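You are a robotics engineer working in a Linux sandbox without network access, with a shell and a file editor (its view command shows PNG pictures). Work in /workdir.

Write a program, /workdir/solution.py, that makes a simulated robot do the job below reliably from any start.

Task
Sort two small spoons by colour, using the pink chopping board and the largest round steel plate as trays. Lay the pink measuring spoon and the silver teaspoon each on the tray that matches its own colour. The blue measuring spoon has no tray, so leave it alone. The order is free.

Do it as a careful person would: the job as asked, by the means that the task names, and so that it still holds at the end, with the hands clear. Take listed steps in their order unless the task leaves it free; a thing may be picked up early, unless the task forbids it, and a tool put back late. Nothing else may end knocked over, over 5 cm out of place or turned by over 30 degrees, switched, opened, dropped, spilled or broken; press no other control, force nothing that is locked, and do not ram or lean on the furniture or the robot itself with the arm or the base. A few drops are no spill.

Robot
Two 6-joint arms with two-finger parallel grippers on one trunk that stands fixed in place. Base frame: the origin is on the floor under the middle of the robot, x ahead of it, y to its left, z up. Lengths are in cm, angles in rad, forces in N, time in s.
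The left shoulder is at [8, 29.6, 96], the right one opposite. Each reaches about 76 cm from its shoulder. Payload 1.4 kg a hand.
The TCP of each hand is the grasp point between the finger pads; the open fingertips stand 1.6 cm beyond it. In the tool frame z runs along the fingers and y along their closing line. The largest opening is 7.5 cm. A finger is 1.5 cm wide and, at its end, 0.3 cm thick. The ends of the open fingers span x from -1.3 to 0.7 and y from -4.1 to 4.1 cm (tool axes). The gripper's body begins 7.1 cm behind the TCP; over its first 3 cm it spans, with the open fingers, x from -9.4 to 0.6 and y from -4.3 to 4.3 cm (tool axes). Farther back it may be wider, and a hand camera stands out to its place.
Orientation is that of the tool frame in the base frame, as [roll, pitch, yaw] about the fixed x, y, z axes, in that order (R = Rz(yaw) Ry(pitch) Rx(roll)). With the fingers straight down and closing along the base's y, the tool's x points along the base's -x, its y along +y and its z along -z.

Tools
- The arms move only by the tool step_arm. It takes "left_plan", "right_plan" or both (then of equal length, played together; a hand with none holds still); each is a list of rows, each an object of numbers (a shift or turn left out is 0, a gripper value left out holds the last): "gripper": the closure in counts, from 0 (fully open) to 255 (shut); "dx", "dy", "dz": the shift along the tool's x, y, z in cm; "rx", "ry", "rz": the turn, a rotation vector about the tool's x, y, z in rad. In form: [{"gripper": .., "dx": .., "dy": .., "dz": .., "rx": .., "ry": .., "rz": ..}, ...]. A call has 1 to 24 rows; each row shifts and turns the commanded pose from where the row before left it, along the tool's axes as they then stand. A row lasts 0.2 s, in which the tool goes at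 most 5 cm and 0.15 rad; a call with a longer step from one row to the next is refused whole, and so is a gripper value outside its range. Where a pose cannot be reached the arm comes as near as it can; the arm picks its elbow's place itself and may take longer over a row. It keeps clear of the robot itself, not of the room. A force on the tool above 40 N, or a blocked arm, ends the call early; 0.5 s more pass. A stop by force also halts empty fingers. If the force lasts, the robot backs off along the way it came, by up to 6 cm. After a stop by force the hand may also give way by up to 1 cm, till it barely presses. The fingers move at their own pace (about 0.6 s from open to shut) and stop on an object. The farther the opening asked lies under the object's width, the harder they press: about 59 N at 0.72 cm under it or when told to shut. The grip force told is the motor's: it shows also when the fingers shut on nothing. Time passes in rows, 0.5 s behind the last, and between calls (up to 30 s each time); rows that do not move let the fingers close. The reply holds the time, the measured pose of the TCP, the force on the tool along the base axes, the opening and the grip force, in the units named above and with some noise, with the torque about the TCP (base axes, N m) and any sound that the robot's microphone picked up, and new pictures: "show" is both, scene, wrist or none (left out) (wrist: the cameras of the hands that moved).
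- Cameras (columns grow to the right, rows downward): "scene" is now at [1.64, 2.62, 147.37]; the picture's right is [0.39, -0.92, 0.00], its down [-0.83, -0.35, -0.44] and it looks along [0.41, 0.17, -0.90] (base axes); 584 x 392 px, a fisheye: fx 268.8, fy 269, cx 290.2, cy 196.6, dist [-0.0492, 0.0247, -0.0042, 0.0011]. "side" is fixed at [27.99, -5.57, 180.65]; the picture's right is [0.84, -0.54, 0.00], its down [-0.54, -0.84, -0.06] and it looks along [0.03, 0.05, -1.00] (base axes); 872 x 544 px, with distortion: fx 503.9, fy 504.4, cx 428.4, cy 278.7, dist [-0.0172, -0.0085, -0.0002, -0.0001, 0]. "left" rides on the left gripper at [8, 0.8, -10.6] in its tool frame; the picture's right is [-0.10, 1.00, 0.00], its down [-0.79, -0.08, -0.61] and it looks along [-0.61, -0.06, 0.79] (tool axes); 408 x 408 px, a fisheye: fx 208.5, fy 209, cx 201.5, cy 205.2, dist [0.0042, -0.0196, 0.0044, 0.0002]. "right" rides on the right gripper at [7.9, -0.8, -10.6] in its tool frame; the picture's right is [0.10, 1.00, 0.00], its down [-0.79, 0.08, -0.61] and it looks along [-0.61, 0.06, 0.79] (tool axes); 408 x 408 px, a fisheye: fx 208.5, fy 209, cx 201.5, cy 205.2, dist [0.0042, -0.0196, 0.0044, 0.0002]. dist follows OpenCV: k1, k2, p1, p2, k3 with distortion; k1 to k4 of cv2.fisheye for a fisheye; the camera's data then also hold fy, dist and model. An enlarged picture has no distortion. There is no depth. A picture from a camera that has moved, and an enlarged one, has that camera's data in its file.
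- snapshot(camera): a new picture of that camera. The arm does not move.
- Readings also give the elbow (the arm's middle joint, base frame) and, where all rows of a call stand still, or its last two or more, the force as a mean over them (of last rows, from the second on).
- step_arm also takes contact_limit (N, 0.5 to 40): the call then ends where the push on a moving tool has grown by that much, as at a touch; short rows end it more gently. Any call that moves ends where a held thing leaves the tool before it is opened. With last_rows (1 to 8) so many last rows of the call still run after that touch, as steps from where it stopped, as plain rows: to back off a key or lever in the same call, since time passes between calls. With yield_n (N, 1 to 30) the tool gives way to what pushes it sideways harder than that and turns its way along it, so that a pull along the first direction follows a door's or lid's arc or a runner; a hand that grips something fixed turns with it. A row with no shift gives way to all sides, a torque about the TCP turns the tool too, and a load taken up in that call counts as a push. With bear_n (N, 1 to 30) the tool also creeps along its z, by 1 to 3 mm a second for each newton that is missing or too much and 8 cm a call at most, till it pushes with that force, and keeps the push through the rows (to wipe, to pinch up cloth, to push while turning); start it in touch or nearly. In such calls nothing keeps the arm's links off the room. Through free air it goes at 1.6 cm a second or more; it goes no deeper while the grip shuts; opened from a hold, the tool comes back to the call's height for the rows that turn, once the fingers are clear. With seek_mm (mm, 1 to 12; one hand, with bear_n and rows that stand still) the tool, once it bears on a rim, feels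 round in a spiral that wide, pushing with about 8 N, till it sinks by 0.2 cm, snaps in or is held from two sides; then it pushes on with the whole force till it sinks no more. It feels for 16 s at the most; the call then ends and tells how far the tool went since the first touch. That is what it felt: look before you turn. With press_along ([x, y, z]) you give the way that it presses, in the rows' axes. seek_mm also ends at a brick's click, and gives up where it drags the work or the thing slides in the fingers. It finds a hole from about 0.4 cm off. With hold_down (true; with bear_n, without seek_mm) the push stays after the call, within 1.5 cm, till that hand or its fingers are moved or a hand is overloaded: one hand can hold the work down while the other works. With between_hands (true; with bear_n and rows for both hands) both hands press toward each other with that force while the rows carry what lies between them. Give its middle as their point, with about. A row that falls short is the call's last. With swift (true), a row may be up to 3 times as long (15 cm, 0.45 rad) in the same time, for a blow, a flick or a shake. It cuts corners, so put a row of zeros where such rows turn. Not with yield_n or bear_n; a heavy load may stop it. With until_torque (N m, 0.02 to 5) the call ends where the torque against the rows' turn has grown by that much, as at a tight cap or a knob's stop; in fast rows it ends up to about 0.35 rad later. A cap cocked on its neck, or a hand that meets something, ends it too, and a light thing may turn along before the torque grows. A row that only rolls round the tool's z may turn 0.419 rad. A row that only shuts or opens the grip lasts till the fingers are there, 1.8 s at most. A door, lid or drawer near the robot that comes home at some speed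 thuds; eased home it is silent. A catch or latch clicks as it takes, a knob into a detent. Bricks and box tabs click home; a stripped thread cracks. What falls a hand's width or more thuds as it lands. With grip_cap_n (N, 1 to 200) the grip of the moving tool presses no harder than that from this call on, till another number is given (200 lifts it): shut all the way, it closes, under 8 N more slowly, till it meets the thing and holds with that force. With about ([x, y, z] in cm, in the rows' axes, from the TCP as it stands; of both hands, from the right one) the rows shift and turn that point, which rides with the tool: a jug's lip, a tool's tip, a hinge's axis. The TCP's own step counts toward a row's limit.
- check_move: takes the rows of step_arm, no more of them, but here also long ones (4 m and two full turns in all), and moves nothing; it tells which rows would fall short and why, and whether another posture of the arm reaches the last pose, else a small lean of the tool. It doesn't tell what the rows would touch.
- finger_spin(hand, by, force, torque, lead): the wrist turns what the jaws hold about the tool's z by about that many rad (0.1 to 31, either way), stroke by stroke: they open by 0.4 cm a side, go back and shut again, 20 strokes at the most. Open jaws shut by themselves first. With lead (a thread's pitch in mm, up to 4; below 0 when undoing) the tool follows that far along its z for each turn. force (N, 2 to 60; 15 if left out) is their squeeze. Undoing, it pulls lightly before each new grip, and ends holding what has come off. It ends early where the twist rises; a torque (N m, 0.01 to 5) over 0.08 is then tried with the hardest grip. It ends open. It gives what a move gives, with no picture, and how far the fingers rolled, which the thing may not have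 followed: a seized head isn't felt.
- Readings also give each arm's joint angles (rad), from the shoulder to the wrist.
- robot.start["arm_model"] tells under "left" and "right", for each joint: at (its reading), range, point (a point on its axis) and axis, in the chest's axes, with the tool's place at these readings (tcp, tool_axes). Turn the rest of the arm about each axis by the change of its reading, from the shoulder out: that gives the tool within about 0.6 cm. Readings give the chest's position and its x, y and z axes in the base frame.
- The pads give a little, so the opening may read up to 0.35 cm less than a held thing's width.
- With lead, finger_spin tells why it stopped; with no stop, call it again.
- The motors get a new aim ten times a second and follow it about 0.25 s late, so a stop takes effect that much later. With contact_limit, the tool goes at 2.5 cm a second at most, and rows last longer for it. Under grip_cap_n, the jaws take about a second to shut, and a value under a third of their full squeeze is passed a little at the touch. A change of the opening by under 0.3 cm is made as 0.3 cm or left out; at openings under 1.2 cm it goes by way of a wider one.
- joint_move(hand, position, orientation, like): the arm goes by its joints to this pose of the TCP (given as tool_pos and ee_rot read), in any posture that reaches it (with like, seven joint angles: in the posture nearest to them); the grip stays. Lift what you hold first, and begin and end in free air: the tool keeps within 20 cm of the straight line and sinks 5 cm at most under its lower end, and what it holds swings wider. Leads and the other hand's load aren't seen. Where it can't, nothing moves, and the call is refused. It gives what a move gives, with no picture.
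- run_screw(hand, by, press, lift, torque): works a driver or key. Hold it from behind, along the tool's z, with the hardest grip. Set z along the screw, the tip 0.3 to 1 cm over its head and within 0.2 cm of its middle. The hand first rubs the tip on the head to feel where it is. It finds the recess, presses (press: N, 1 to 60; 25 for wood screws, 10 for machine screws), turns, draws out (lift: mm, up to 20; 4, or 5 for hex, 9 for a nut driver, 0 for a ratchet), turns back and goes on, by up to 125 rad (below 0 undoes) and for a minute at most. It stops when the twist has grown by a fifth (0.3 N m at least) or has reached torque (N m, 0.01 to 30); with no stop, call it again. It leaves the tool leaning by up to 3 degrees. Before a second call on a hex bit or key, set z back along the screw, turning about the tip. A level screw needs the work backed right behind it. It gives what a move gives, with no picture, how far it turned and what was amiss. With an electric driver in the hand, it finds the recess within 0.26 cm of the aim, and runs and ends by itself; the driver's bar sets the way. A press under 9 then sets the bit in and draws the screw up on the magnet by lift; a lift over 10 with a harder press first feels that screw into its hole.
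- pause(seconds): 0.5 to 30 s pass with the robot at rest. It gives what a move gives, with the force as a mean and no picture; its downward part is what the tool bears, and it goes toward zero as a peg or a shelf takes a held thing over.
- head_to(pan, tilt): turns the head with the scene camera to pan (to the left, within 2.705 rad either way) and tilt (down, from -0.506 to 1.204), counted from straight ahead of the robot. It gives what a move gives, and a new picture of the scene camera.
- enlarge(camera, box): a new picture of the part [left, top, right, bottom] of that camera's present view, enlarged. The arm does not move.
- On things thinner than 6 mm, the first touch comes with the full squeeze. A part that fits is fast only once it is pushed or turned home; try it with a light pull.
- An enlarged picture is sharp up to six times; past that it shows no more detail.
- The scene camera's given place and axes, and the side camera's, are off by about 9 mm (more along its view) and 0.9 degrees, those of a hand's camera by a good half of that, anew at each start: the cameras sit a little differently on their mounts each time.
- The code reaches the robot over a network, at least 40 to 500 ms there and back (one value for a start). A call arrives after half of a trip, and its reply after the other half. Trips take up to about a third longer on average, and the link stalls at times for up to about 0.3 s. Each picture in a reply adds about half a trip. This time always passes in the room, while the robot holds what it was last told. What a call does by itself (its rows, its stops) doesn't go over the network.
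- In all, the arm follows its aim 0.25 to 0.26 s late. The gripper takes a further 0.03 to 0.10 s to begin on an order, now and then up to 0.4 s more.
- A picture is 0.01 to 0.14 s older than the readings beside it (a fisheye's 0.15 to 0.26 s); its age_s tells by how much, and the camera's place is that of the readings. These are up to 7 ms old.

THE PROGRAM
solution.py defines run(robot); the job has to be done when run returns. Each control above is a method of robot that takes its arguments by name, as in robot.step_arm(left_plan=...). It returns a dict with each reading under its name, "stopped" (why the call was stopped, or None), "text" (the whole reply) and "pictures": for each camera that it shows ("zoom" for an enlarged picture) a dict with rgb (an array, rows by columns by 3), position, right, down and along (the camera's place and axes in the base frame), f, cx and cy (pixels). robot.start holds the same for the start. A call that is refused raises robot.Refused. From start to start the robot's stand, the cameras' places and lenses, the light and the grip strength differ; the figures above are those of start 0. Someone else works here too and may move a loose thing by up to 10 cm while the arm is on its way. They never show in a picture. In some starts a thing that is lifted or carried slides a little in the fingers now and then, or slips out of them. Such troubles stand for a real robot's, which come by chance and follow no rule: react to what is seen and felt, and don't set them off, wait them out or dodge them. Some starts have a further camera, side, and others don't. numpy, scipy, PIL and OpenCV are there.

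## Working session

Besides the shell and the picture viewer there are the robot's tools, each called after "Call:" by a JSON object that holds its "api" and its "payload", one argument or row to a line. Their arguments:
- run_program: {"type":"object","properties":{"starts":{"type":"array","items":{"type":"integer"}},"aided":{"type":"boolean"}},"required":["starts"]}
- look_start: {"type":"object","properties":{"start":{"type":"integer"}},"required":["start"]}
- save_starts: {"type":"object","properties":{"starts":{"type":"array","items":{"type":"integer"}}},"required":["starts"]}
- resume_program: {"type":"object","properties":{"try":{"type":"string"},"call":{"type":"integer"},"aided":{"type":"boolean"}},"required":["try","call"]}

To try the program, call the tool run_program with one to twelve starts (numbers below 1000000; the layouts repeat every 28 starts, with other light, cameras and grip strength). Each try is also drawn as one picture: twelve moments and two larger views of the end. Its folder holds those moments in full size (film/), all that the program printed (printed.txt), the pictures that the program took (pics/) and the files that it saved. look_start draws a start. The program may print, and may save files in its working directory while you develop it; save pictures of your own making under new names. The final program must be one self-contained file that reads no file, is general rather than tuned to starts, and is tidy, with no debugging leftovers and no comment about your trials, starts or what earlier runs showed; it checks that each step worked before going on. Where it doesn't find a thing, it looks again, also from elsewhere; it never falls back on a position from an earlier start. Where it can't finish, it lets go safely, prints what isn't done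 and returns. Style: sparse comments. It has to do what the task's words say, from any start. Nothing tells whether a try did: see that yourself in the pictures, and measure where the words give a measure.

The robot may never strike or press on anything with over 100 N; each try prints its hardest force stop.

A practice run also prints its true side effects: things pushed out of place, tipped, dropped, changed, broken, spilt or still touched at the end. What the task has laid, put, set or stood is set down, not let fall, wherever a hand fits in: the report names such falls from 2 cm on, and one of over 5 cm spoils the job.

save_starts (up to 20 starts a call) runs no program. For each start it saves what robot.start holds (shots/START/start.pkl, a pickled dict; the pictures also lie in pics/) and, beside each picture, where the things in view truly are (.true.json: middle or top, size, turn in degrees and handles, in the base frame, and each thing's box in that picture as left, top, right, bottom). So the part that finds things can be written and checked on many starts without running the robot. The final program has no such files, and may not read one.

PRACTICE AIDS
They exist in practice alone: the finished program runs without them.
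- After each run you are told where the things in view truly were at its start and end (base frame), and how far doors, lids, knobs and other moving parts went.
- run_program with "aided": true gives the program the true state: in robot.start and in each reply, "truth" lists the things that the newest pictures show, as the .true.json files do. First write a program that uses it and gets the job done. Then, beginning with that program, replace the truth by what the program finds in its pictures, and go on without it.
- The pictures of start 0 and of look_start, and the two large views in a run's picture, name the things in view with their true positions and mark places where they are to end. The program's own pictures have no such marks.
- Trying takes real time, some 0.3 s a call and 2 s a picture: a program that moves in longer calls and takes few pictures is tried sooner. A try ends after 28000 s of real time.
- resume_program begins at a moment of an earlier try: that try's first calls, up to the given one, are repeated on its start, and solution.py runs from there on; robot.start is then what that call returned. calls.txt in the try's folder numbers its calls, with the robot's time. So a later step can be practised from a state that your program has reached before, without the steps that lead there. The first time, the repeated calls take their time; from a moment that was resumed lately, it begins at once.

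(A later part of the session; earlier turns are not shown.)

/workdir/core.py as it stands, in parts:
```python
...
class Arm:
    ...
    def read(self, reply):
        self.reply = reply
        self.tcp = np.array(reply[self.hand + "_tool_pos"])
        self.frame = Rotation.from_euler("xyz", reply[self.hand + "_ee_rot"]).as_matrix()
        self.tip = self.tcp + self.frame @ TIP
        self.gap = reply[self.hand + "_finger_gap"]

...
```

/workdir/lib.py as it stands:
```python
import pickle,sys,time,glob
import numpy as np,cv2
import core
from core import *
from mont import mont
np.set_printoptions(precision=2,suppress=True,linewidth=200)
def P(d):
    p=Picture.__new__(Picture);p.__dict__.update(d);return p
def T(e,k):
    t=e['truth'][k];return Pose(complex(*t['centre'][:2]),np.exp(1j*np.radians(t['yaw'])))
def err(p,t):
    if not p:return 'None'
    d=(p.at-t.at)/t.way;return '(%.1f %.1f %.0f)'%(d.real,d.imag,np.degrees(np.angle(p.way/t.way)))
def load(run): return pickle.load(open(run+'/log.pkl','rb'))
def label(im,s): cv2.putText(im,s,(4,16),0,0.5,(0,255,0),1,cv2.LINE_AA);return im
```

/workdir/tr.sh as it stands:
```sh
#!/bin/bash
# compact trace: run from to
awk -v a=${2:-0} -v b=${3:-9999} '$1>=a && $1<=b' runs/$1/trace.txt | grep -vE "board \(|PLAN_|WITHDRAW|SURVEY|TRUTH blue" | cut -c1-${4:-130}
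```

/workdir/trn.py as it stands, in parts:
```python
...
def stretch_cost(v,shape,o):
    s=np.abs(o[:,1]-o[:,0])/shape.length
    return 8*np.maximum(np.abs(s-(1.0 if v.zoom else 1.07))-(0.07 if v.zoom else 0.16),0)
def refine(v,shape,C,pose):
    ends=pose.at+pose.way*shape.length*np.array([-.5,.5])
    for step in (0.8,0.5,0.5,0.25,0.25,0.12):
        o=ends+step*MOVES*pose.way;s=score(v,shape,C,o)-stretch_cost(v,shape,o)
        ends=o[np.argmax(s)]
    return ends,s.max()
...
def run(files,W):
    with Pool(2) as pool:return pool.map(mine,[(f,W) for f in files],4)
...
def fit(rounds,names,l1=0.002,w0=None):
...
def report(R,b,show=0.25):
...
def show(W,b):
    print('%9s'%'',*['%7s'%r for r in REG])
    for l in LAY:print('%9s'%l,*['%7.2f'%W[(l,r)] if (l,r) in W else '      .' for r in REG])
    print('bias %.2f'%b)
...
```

View /workdir/v/c.png

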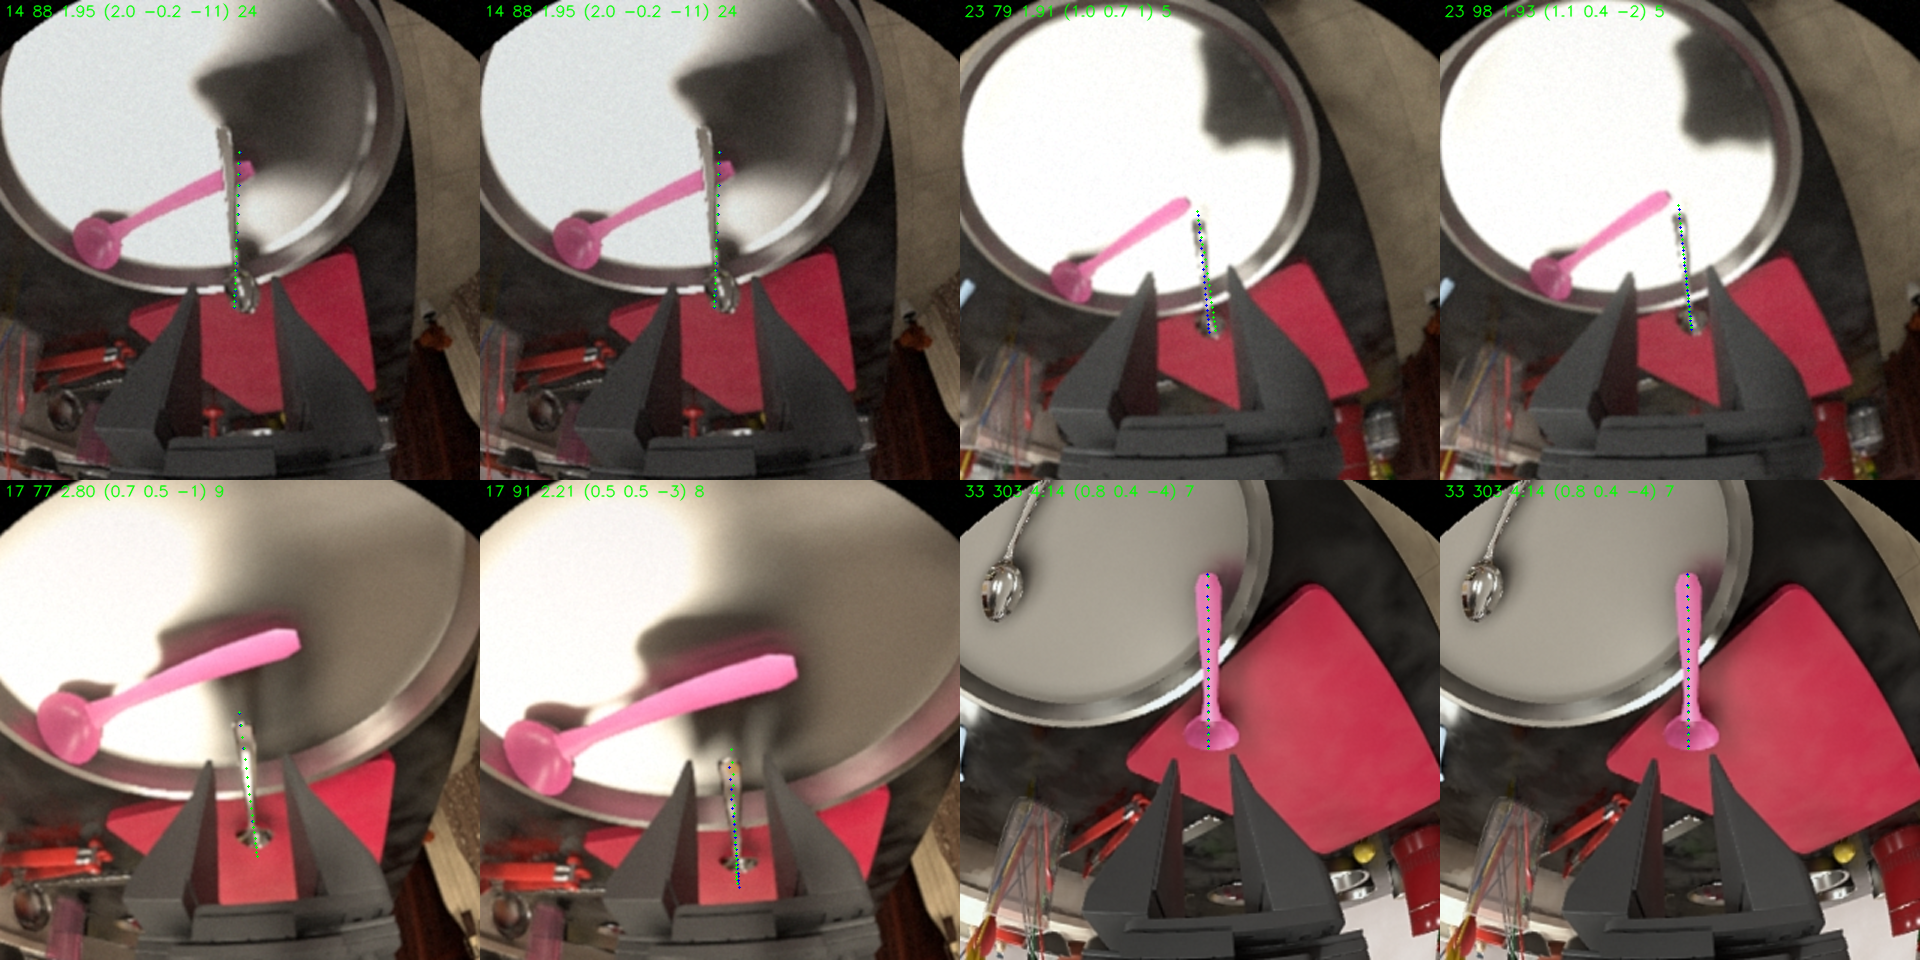

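View /workdir/v/b.png

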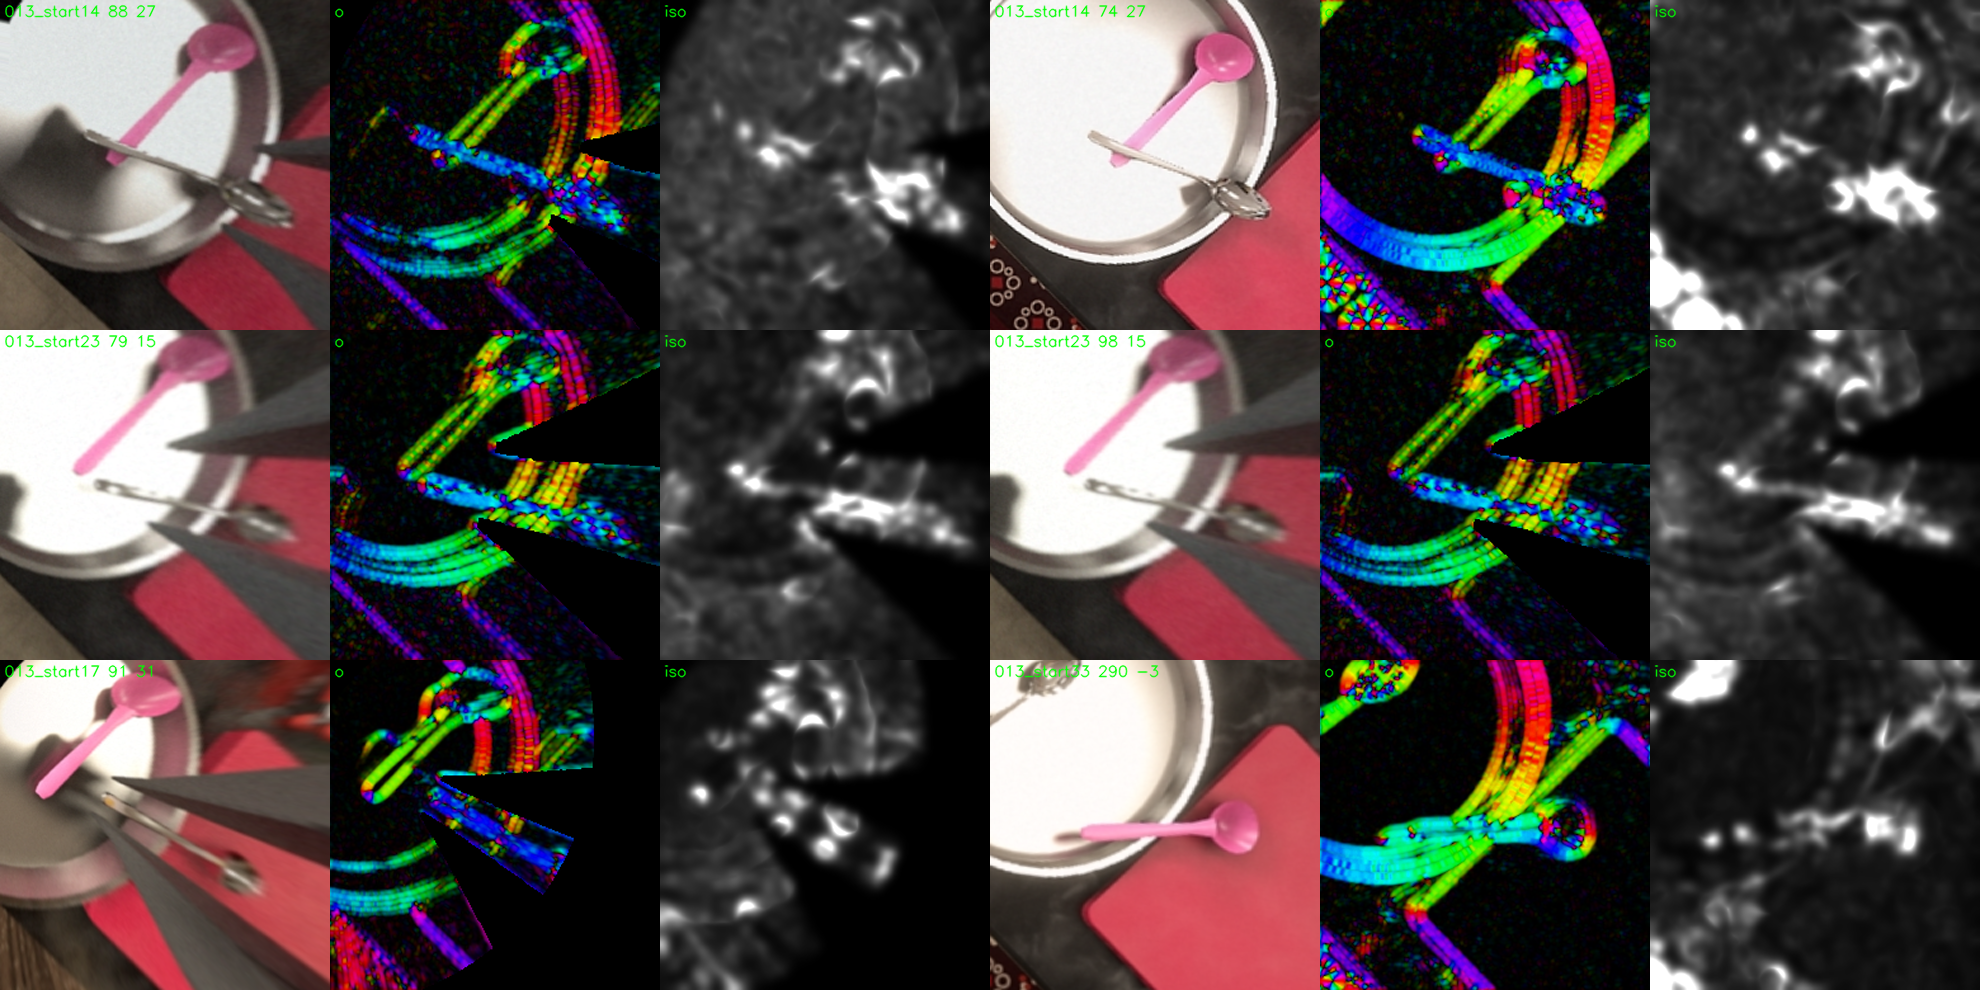

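```bash
cd /workdir && for r in 25 32; do grep -n -B9 -A6 "did not end as planned" runs/013_start$r/trace.txt | cut -c1-260; echo; done; grep -B14 "did not shut" runs/013_start23/trace.txt | cut -c1-130; for r in 32 34 17; do echo == $r; grep -E "TRUTH plate|PICK|PLACE|DROP|plan \(" runs/013_start$r/trace.txt | cut -c1-100 | awk '/plan \(/{p=$0;next} /PLACE/{print "   last" p} /PICK/{next} {print}' ; done
```

```text
279- 277.3    #154 l 2 [40.68 -5.23 77.4 ] F [0.6, -0.4, 2.3] gap 3.43 0.0  
280- 277.3 track pink hand (39.3 -4.1 -42) 3.91 err(0.2 -1.6 2) 0.4s
281- 280.7    #155 l 7 [40.65 -5.29 77.38] F [-1.8, 3.2, 2.4] gap 1.18 29.6  
282- 280.7 PLACE
283- 280.7 PLAN_SPOT
284- 280.7   plan (56.8+11.1j) -41.0 [] () 2.3s
285- 280.7 CARRY
286- 284.5    #156 l 5 [40.17 -4.62 78.48] F [0.7, 0.7, -0.4] gap 0.29 30.3 stopped in row 4 (left hand): the held thing left the tool; the commanded pose is now the measured one 
287- 286.0    #157 l 3 [40.17 -4.62 78.48] F [-0.2, -0.2, -0.7] gap 0.29 30.6  
288: 286.0 >> Looking again: a move with a spoon in hand did not end as planned.
289- 286.0 WITHDRAW
290- 286.0 CARRY
291- 287.7    #158 l 4 [39.88 -4.38 80.54] F [2.1, -0.9, -4.5] gap 0.29 30.3  
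292- 288.8    #159 l 1 [39.87 -4.35 81.52] F [0.0, 0.6, -4.9] gap 0.29 30.7  
293- 288.8 CROSSING
294- 288.8   cross []

385- 367.3    #213 l 2 [52.32  9.54 77.21] F [-5.2, 2.3, 1.8] gap 3.39 0.1  
386- 367.3 track pink hand (51.4 9.9 -10) 3.91 err(0.0 0.0 -5) 0.2s
387- 370.6    #214 l 7 [52.45  9.6  77.19] F [-4.2, 1.3, 2.0] gap 1.12 28.1  
388- 370.6 PLACE
389- 370.6 PLAN_SPOT
390- 370.6   plan (56.5+14.6j) -10.0 [] () 4.6s
391- 370.6 CARRY
392- 376.2    #215 l 4 [51.8   9.94 78.66] F [-1.2, -0.4, -0.5] gap 0.24 32.9 stopped in row 4 (left hand): the held thing left the tool; the commanded pose is now the measured one 
393- 377.7    #216 l 3 [51.79  9.94 78.67] F [0.4, 0.2, 0.4] gap 0.24 32.6  
394: 377.7 >> Looking again: a move with a spoon in hand did not end as planned.
395- 377.7 WITHDRAW
396- 377.7 CARRY
397- 378.9    #217 l 2 [51.37 10.13 79.17] F [-0.3, 0.3, -3.3] gap 0.24 32.4  
398- 380.2    #218 l 2 [51.37 10.13 80.49] F [-0.4, 1.1, -2.6] gap 0.24 32.6  
399- 380.2 CROSSING
400- 380.2   cross []

 329.9    #151 l 2 [41.39  2.38 77.84] F [0.1, -1.7, 1.5] gap 2.29 0.1  
 331.0    #152 l 2 [41.38  2.36 77.81] F [-1.7, 0.7, 2.0] gap 2.29 0.1  
 332.1    #153 l 2 [41.33  2.26 77.78] F [-1.6, 0.9, 5.2] gap 2.29 0.5  
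 333.2    #154 l 2 [41.34  2.26 77.75] F [-5.4, 3.5, 6.9] gap 2.29 0.3  
 334.6    #155 l 3 [41.41  2.32 77.82] F [-3.8, 2.2, 3.4] gap 2.29 0.1  
 335.6       TRUTH pink [43.9, 2.2, 77.9] 1.0 6 [76.3, 79.5]
 335.6    #156 l 2 [41.41  2.31 77.82] F [-3.8, 3.0, 2.6] gap 2.29 0.0  
 335.6 track pink hand (43.1 2.7 -1) 3.87 err(-0.8 0.5 -2) 0.1s
 338.6    #157 l 7 [41.36  2.31 77.54] F [-0.8, 0.4, 1.7] gap 0.0 1.0  
 338.6 LET_GO
 340.1    #158 l 3 [41.35  2.31 77.54] F [0.4, -0.2, 1.1] gap 0.99 0.1  
 341.6    #159 l 3 [41.33  2.3  77.53] F [-0.6, 0.4, 0.9] gap 2.29 0.1  
 343.4    #160 l 5 [41.13  2.63 80.57] F [-0.7, -0.9, -1.4] gap 2.29 0.1  
 344.5    #161 l 2 [41.14  2.65 81.94] F [0.7, -1.4, -2.8] gap 2.29 0.0  
 344.5 >> Looking again: the fingers did not shut on the handle of the pink measuring spoon.
== 32
   0.0       TRUTH plate [38.9, 0.7, 77.2] -45.0 0 [76.0, 78.4]
   last  27.0   plan (60.6+17.7j) -46.0 [26.] (3.4,) 0.5s
  50.0 PLACE
  62.0 DROP teaspoon r 12.7
   last  86.0   plan (44.1+6.2j) 28.0 [18.] (3.4,) 0.0s
 109.3 PLACE
 113.8 DROP teaspoon r 5.9
 124.2       TRUTH plate [39.1, 0.1, 77.2] -48.0 0 [76.0, 78.4]
   last 138.2   plan (42.9+6.5j) 11.0 [18.] (3.4,) 0.0s
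 164.3 PLACE
 175.1       TRUTH plate [39.2, -0.8, 77.2] -50.0 0 [76.0, 78.4]
 197.4       TRUTH plate [39.4, -1.1, 77.2] -50.0 0 [76.0, 78.4]
 212.1       TRUTH plate [39.9, -0.9, 77.2] -51.0 0 [76.0, 78.4]
   last 225.7   plan (44.6+0.3j) -55.0 [18.] (3.4,) 0.0s
 249.6 PLACE
 268.2 DROP pink measuring spoon r 18.8
 279.2       TRUTH plate [39.5, -1.0, 77.2] -56.0 0 [76.0, 78.4]
   last 293.7   plan (52.1+9.8j) -11.0 [18.] (3.4,) 0.0s
 317.8 PLACE
 323.4 DROP pink measuring spoon r 16.8
   last 346.7   plan (52.2+9.8j) -10.0 [18.] (3.4,) 0.0s
 370.6 PLACE
 412.5       TRUTH plate [39.8, -1.4, 77.2] -58.0 0 [76.0, 78.4]
   last 427.0   plan (52.4+9.8j) 2.0 [18.] (3.4,) 0.0s
 451.1 PLACE
 460.9       TRUTH plate [38.8, -2.9, 77.2] -58.0 0 [76.0, 78.4]
== 34
   0.0       TRUTH plate [31.8, 0.7, 77.2] -45.0 0 [76.0, 78.4]
   last  21.4   plan (52.7+18.6j) -45.0 [18.] (3.4,) 0.0s
  41.8 PLACE
  53.3 DROP teaspoon r 10.5
   last  75.4   plan (36.6+6.9j) 27.0 [18.] (3.4,) 0.0s
  94.9 PLACE
  99.9 DROP teaspoon r 4.3
 109.1       TRUTH plate [32.0, 0.0, 77.2] -47.0 0 [76.0, 78.4]
   last 122.2   plan (31+6j) -3.0 [18.] (3.4,) 0.0s
 141.6 PLACE
 148.9       TRUTH plate [32.1, -0.4, 77.2] -47.0 0 [76.0, 78.4]
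 166.2       TRUTH plate [32.5, -1.0, 77.2] -47.0 0 [76.0, 78.4]
 178.8       TRUTH plate [32.9, -0.7, 77.2] -48.0 0 [76.0, 78.4]
 208.7       TRUTH plate [33.2, -0.9, 77.2] -49.0 0 [76.0, 78.4]
   last 191.8   plan (37+1.4j) -49.0 [18.] (3.4,) 0.0s
 212.0 PLACE
 223.4 DROP pink measuring spoon r 17.4
 232.5       TRUTH plate [32.8, -1.3, 77.2] -50.0 0 [76.0, 78.4]
   last 245.5   plan (45.6+11.3j) 13.0 [18.] (3.4,) 0.0s
 266.0 PLACE
 269.2 DROP pink measuring spoon r 19.0
   last 291.6   plan (45.8+11.6j) 23.0 [18.] (3.4,) 0.0s
 311.0 PLACE
== 17
   0.0       TRUTH plate [35.4, -2.8, 77.2] -45.0 0 [76.0, 78.4]
   last  23.4   plan (57.1+14.5j) -46.0 [22.] (3.4,) 0.0s
  40.9 PLACE
  50.2 DROP teaspoon r 13.9
   last 110.5   plan (47.1+6.2j) 30.0 [18.] (3.4,) 0.0s
 131.2 PLACE
 137.7 DROP teaspoon r 4.8
   last 158.9   plan (34+0.3j) 21.0 [18.] (3.4,) 0.0s
 178.1 PLACE
 187.5       TRUTH plate [35.7, -3.5, 77.2] -44.0 0 [76.0, 78.4]
 218.3       TRUTH plate [35.9, -3.3, 77.2] -45.0 0 [76.0, 78.4]
   last 231.6   plan (40.6-1.5j) -49.0 [18.] (3.4,) 0.0s
 251.9 PLACE
 262.3 DROP pink measuring spoon r 8.7
   last 283.8   plan (42+2.2j) -2.0 [18.] (3.4,) 0.0s
 307.4 PLACE
 313.8 DROP pink measuring spoon r 7.3
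 321.7       TRUTH plate [35.7, -4.1, 77.2] -47.0 0 [76.0, 78.4]
   last 335.0   plan (41+2.7j) 4.0 [18.] (3.4,) 0.0s
 356.5 PLACE
 370.0       TRUTH plate [35.6, -4.8, 77.2] -50.0 0 [76.0, 78.4]
```

```bash
cd /workdir && ./tr.sh 013_start32 377 413 | cut -c1-110 | head -50; echo; ./tr.sh 013_start32 446 470 | cut -c1-110
```

```text
 377.7    #216 l 3 [51.79  9.94 78.67] F [0.4, 0.2, 0.4] gap 0.24 32.6  
 377.7 >> Looking again: a move with a spoon in hand did not end as planned.
 377.7 CARRY
 378.9    #217 l 2 [51.37 10.13 79.17] F [-0.3, 0.3, -3.3] gap 0.24 32.4  
 380.2    #218 l 2 [51.37 10.13 80.49] F [-0.4, 1.1, -2.6] gap 0.24 32.6  
 380.2 CROSSING
 380.2   cross []
 381.2    #219 l 1 [52.02  9.86 80.82] F [-3.1, 1.7, -3.0] gap 0.24 32.6  
 382.4    #220 l 2 [52.14  9.82 80.85] F [7.4, -4.6, -1.7] gap 0.24 32.7  
 383.6    #221 l 2 [52.3   9.71 80.69] F [3.9, -2.5, -0.1] gap 0.24 32.0  
 384.9    #222 l 2 [52.39  9.68 80.45] F [2.5, -1.0, -0.4] gap 0.24 32.4  
 386.1    #223 l 2 [52.43  9.58 80.25] F [5.6, -3.3, 0.1] gap 0.24 32.5  
 387.3    #224 l 2 [52.39  9.59 80.01] F [1.8, -0.5, 0.7] gap 0.24 32.6  
 388.5    #225 l 2 [52.43  9.6  79.82] F [-0.2, 0.3, -0.2] gap 0.24 32.8  
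 389.8    #226 l 2 [52.52  9.59 79.62] F [-4.3, 1.9, 0.4] gap 0.24 32.9  
 390.9    #227 l 2 [52.55  9.52 79.17] F [-1.6, 1.0, 1.2] gap 0.24 32.7  
 392.2    #228 l 2 [52.57  9.54 78.89] F [2.3, -2.0, 1.6] gap 0.24 32.6  
 393.4    #229 l 2 [52.6   9.54 78.78] F [5.2, -2.2, 1.7] gap 0.24 32.9  
 394.6    #230 l 2 [52.58  9.47 78.69] F [0.9, -0.2, 3.2] gap 0.24 32.8  
 395.8    #231 l 2 [52.68  9.49 78.51] F [1.6, -0.7, 3.9] gap 0.24 33.6  
 397.0    #232 l 2 [52.63  9.45 78.48] F [0.0, 1.0, 4.5] gap 0.24 32.8  
 398.2    #233 l 2 [52.64  9.44 78.49] F [4.5, -1.9, 6.7] gap 0.24 32.7  
 399.5    #234 l 2 [52.67  9.49 78.45] F [1.0, -0.7, 9.4] gap 0.24 32.3  
 400.9    #235 l 3 [52.64  9.38 78.53] F [-1.2, 0.5, 3.2] gap 0.24 33.1  
 400.9 LET_GO
 402.5    #236 l 3 [52.48  9.43 77.81] F [-0.5, 0.7, 1.8] gap 1.23 0.0  
 404.1    #237 l 3 [52.48  9.43 77.8 ] F [-1.0, 1.9, 1.1] gap 2.34 0.2  
 405.6    #238 l 3 [51.81  9.76 78.72] F [1.3, -0.4, -2.5] gap 2.34 0.0  
 406.8    #239 l 2 [52.03  9.64 80.64] F [6.4, -2.6, -2.2] gap 2.34 0.0  
 408.2    #240 l 3 [49.85 10.7  87.21] F [8.1, -3.5, 0.6] gap 2.34 0.1  
 411.2    #241 l 11 [24.14 43.98 97.94] F [-0.9, -1.9, -2.3] gap 2.34 0.0  
 412.5       TRUTH tea [39.0, -0.3, 77.1] -68.0 13 [76.1, 78.2]
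 412.5       TRUTH plate [39.8, -1.4, 77.2] -58.0 0 [76.0, 78.4]
 412.5 plate (39.6 -1.8 0) err(0.3 -0.4 58) 0.5s
 412.5 plate (39.8 -1.6 0) err(0.2 -0.1 58) 0.1s
 412.5 spoon tea zoom (39.1 -0.7 -66) 3.33 err(0.4 -0.0 2) 4.4s
 412.5 spoon pink zoom (52.7 9.6 3) 3.77 err(1.2 -0.3 -2) 4.4s
 412.5 PICK pink measuring spoon
 412.5   plan (51.8+9.5j) 3.0 [18.] (3.4,) 0.0s

 446.6    #261 l 2 [52.63  9.53 77.22] F [-2.0, 1.3, 2.6] gap 3.43 0.1  
 447.8    #262 l 2 [52.63  9.53 77.22] F [-2.8, 1.1, 2.2] gap 3.46 0.2  
 447.8 track pink hand (53.4 9.9 -1) 3.84 err(1.9 -0.1 -6) 0.3s
 451.1    #263 l 7 [52.97  9.37 77.43] F [-2.8, 0.5, 1.6] gap 0.32 31.4  
 451.1 PLACE
 451.1   plan (57.9+18.8j) 2.0 [] () 1.6s
 451.1 CARRY
 453.8    #264 l 4 [51.97  9.85 78.08] F [-6.3, 2.7, -2.2] gap 0.32 31.2  
 455.2    #265 l 3 [52.26  9.76 80.99] F [8.3, -3.9, -0.5] gap 0.28 30.9  
 455.2 CROSSING
 455.2   cross []
 456.6    #266 l 3 [53.96 12.63 81.48] F [-5.0, 2.1, -0.4] gap 0.28 30.9  
 458.2    #267 l 3 [56.   15.62 81.3 ] F [-12.8, 4.0, -0.6] gap 0.28 30.5  
 459.7    #268 l 3 [57.89 18.6  80.92] F [-6.9, 0.9, 0.0] gap 0.28 31.2  
 460.9       TRUTH pink [56.8, 18.5, 82.0] 16.0 86 [78.9, 85.1]
 460.9       TRUTH tea [38.0, -1.8, 77.1] -68.0 13 [76.1, 78.2]
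 460.9       TRUTH plate [38.8, -2.9, 77.2] -58.0 0 [76.0, 78.4]
 460.9    #269 l 2 [57.9  18.62 80.92] F [-6.4, 1.1, 0.2] gap 0.28 30.9  
 460.9 board~ (63.6 20.0 132) err(0.3 0.6 177) 0.1s
 462.4    #270 l 2 [57.95 18.61 80.58] F [-3.5, 0.3, 0.8] gap 0.28 30.9  
 463.6    #271 l 2 [58.08 18.55 80.39] F [1.8, -1.3, 1.8] gap 0.28 30.8  
 464.8    #272 l 2 [58.   18.59 79.86] F [0.2, -0.4, 0.7] gap 0.32 30.6  
 466.1    #273 l 2 [58.07 18.59 79.63] F [-2.5, 0.0, 1.2] gap 0.32 31.0  
 467.3    #274 l 2 [58.07 18.57 79.2 ] F [-0.3, -0.2, 1.3] gap 0.32 31.0  
 468.5    #275 l 2 [58.04 18.52 78.63] F [-9.9, 2.4, 1.5] gap 0.32 31.1  
 469.7    #276 l 2 [58.13 18.54 78.41] F [0.6, -1.0, 1.2] gap 0.32 31.4  
```

```bash
cd /workdir && python3 lin.py 013 && python3 - <<'E'
s=open('trn.py').read()
s=s.replace("return 8*np.maximum(np.abs(s-(1.0 if v.zoom else 1.07))-(0.07 if v.zoom else 0.16),0)","return 8*np.maximum(np.abs(s-(1.0 if v.zoom else 1.12))-(0.08 if v.zoom else 0.2),0)")
s=s.replace("for step in (0.8,0.5,0.5,0.25,0.25,0.12):","for step in (0.8,0.8,0.5,0.5,0.25,0.25,0.12):")
open('trn.py','w').write(s)
E
cat > trn4.py <<'E'
from trn import *
rounds,W,b=pickle.load(open('trn_tea.pkl','rb'));files=sorted(glob.glob('views/tea_*'))
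spec=sys.argv[1]
names=[(l,r) for part in spec.split() for l,rs in [part.split(':')] for r in rs.split(',')]
rounds.append(run(files,W));report(rounds[-1],b,None)
for it in range(2):
    W,b=fit(rounds[1:],names,0.0005);show(W,b)
    rounds.append(run(files,W));report(rounds[-1],b,0.2 if it else None)
pickle.dump((rounds,W,b),open('trn_tea2.pkl','wb'))
E
timeout 570 python3 trn4.py "lines:sides,beside,behind,bowl,lip,around detail:beside,sides speckle:sides,tail,behind,bowl,lip,around tint:sides,bowl board:core,beside,bowl hidden:around"
```

```text
high 200 pos [-0.66  0.12  0.36  0.73  1.69] neg [-0.24  0.06  0.32  0.77] trackneg [-0.68 -0.2   0.04  0.32] lost 2 slid 0
low 382 pos [0.17 0.37 0.61 0.84 1.74] neg [-0.1   0.28  0.42  0.67] trackneg [-0.47 -0.02  0.23  0.67] lost 2 slid 2
zoom 223 pos [0.33 0.48 0.69 0.82 1.47] neg [0.08 0.23 0.34 0.49] trackneg [-0.19  0.15  0.24  0.42] lost 0 slid 0
             core   sides  beside    tail  behind    bowl     lip  around
    lines       .    2.51   -0.27       .   -0.32    0.59    1.23    0.15
 strength       .       .       .       .       .       .       .       .
   detail       .   -0.54   -1.75       .       .       .       .       .
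  speckle       .    0.76       .    0.70   -0.62    0.53    0.76   -0.74
     pink       .       .       .       .       .       .       .       .
     tint       .   -1.10       .       .       .   -0.61       .       .
    board   -1.03       .    0.50       .       .   -1.23       .       .
     dark       .       .       .       .       .       .       .       .
   hidden       .       .       .       .       .       .       .    0.94
bias -2.32
high 200 pos [-0.58  0.17  0.53  0.86  1.78] neg [-0.33  0.04  0.24  0.62] trackneg [-0.82 -0.31  0.    0.25] lost 0 slid 0
low 382 pos [0.1  0.46 0.67 0.95 1.89] neg [-0.17  0.25  0.4   0.67] trackneg [-0.55 -0.09  0.2   0.66] lost 2 slid 2
zoom 223 pos [0.36 0.6  0.74 0.92 1.53] neg [0.04 0.23 0.34 0.43] trackneg [-0.21  0.15  0.29  0.43] lost 0 slid 0
             core   sides  beside    tail  behind    bowl     lip  around
    lines       .    2.75   -0.29       .   -0.31    0.58    1.27    0.20
 strength       .       .       .       .       .       .       .       .
   detail       .   -0.78   -1.72       .       .       .       .       .
  speckle       .    0.83       .    0.70   -0.62    0.55    0.68   -0.74
     pink       .       .       .       .       .       .       .       .
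     tint       .   -1.13       .       .       .   -0.61       .       .
    board   -0.91       .    0.48       .       .   -1.19       .       .
     dark       .       .       .       .       .       .       .       .
   hidden       .       .       .       .       .       .       .    0.92
bias -2.29
tea_h_009_start11_003 t27 h4 tilt13 pos 0.08 -0.2j neg 0.18 (13-3j) 0 on -11.29 0 0
tea_h_010_start11_003 t25 h4 tilt13 pos 0.11 (-1.6-0.1j) neg 0.38 (13+3j) -1 on -11.29 0 0
tea_h_010_start12_008 t68 h3 tilt18 pos 0.22 (-2.1-0.3j) neg -0.35 (11-2j) 67 on -1.28 (6+1j) 10
tea_h_010_start12_009 t70 h3 tilt18 pos 0.38 (-2.3-0.2j) neg -0.45 (10-1j) 66 on -11.29 0 0
tea_h_010_start12_010 t72 h3 tilt18 pos 0.41 (-3.4+0.3j) neg 0.38 (13-7j) -20 on -1.06 (7-0j) 7
tea_h_011_start17_021 t217 h1 tilt19 pos 0.58 (-1.9+0.6j) neg 0.38 (-1-9j) -14 on -0.33 (1+1j) -173
tea_h_011_start23_012 t124 h7 tilt13 pos 0.44 (-0.5+0.6j) neg -0.15 (-11-4j) -133 on -0.80 (-2+1j) -170
tea_h_012_start29_012 t124 h0 tilt2 pos 0.36 (-1.2-0.5j) neg 0.14 (-1-6j) 54 on 0.08 (-1-1j) 178
tea_h_013_start14_008 t88 h8 tilt24 pos -0.04 (0.7+0.1j) neg -0.55 (4-8j) -106 on -0.42 (-2+0j) 172
tea_h_013_start14_021 t315 h9 tilt13 pos 0.13 (0.2+0j) neg -0.51 (-9+1j) -139 on -11.29 0 0
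tea_h_013_start17_009 t91 h-0 tilt8 pos 0.33 (-1.6+0.6j) neg -0.24 11j 17 on 0.49 (-4+1j) 180
tea_h_013_start23_006 t79 h8 tilt5 pos 0.43 (0.7+0.5j) neg -0.56 -3j 81 on -0.82 (2+0j) -179
tea_h_013_start23_007 t98 h8 tilt5 pos 0.44 (0.8+0.5j) neg -0.47 (5-5j) -64 on -0.49 (2+0j) -179
tea_h_013_start23_012 t268 h9 tilt11 pos 0.19 (0.1+0.6j) neg -0.35 (-8+9j) 164 on -11.29 0 0
tea_h_013_start23_013 t273 h9 tilt11 pos -0.28 (0.9+0.5j) neg -0.62 (-9+12j) -151 on -11.29 0 0
tea_h_013_start23_016 t287 h9 tilt11 pos -0.34 (0.6+0.7j) neg -0.42 (-4+8j) 149 on -0.61 1j 180
tea_h_013_start23_017 t292 h9 tilt11 pos -0.61 (0.7+0.9j) neg -0.72 (1-11j) -125 on -1.18 (-5+2j) -4
tea_h_013_start32_008 t106 h0 tilt7 pos 0.93 (-0.5-0.2j) neg 0.07 (2+10j) 17 on 1.19 (-2-0j) 180
tea_z_011_start21_005 t58 h22 tilt8 pos 0.40 0.9j neg -0.01 (-12-19j) -35 on -11.29 0 0
tea_z_011_start21_018 t194 h21 tilt5 pos 0.35 (-0.3+0.8j) neg -0.02 (-3-24j) -19 on -11.29 0 0
high 200 pos [-0.61  0.12  0.52  0.85  1.76] neg [-0.34  0.06  0.24  0.6 ] trackneg [-0.8  -0.29  0.    0.25] lost 0 slid 0
low 382 pos [0.08 0.46 0.67 0.95 1.88] neg [-0.17  0.21  0.38  0.67] trackneg [-0.55 -0.07  0.19  0.66] lost 2 slid 2
zoom 223 pos [0.35 0.6  0.74 0.92 1.53] neg [0.03 0.2  0.31 0.41] trackneg [-0.21  0.12  0.25  0.39] lost 0 slid 0
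```

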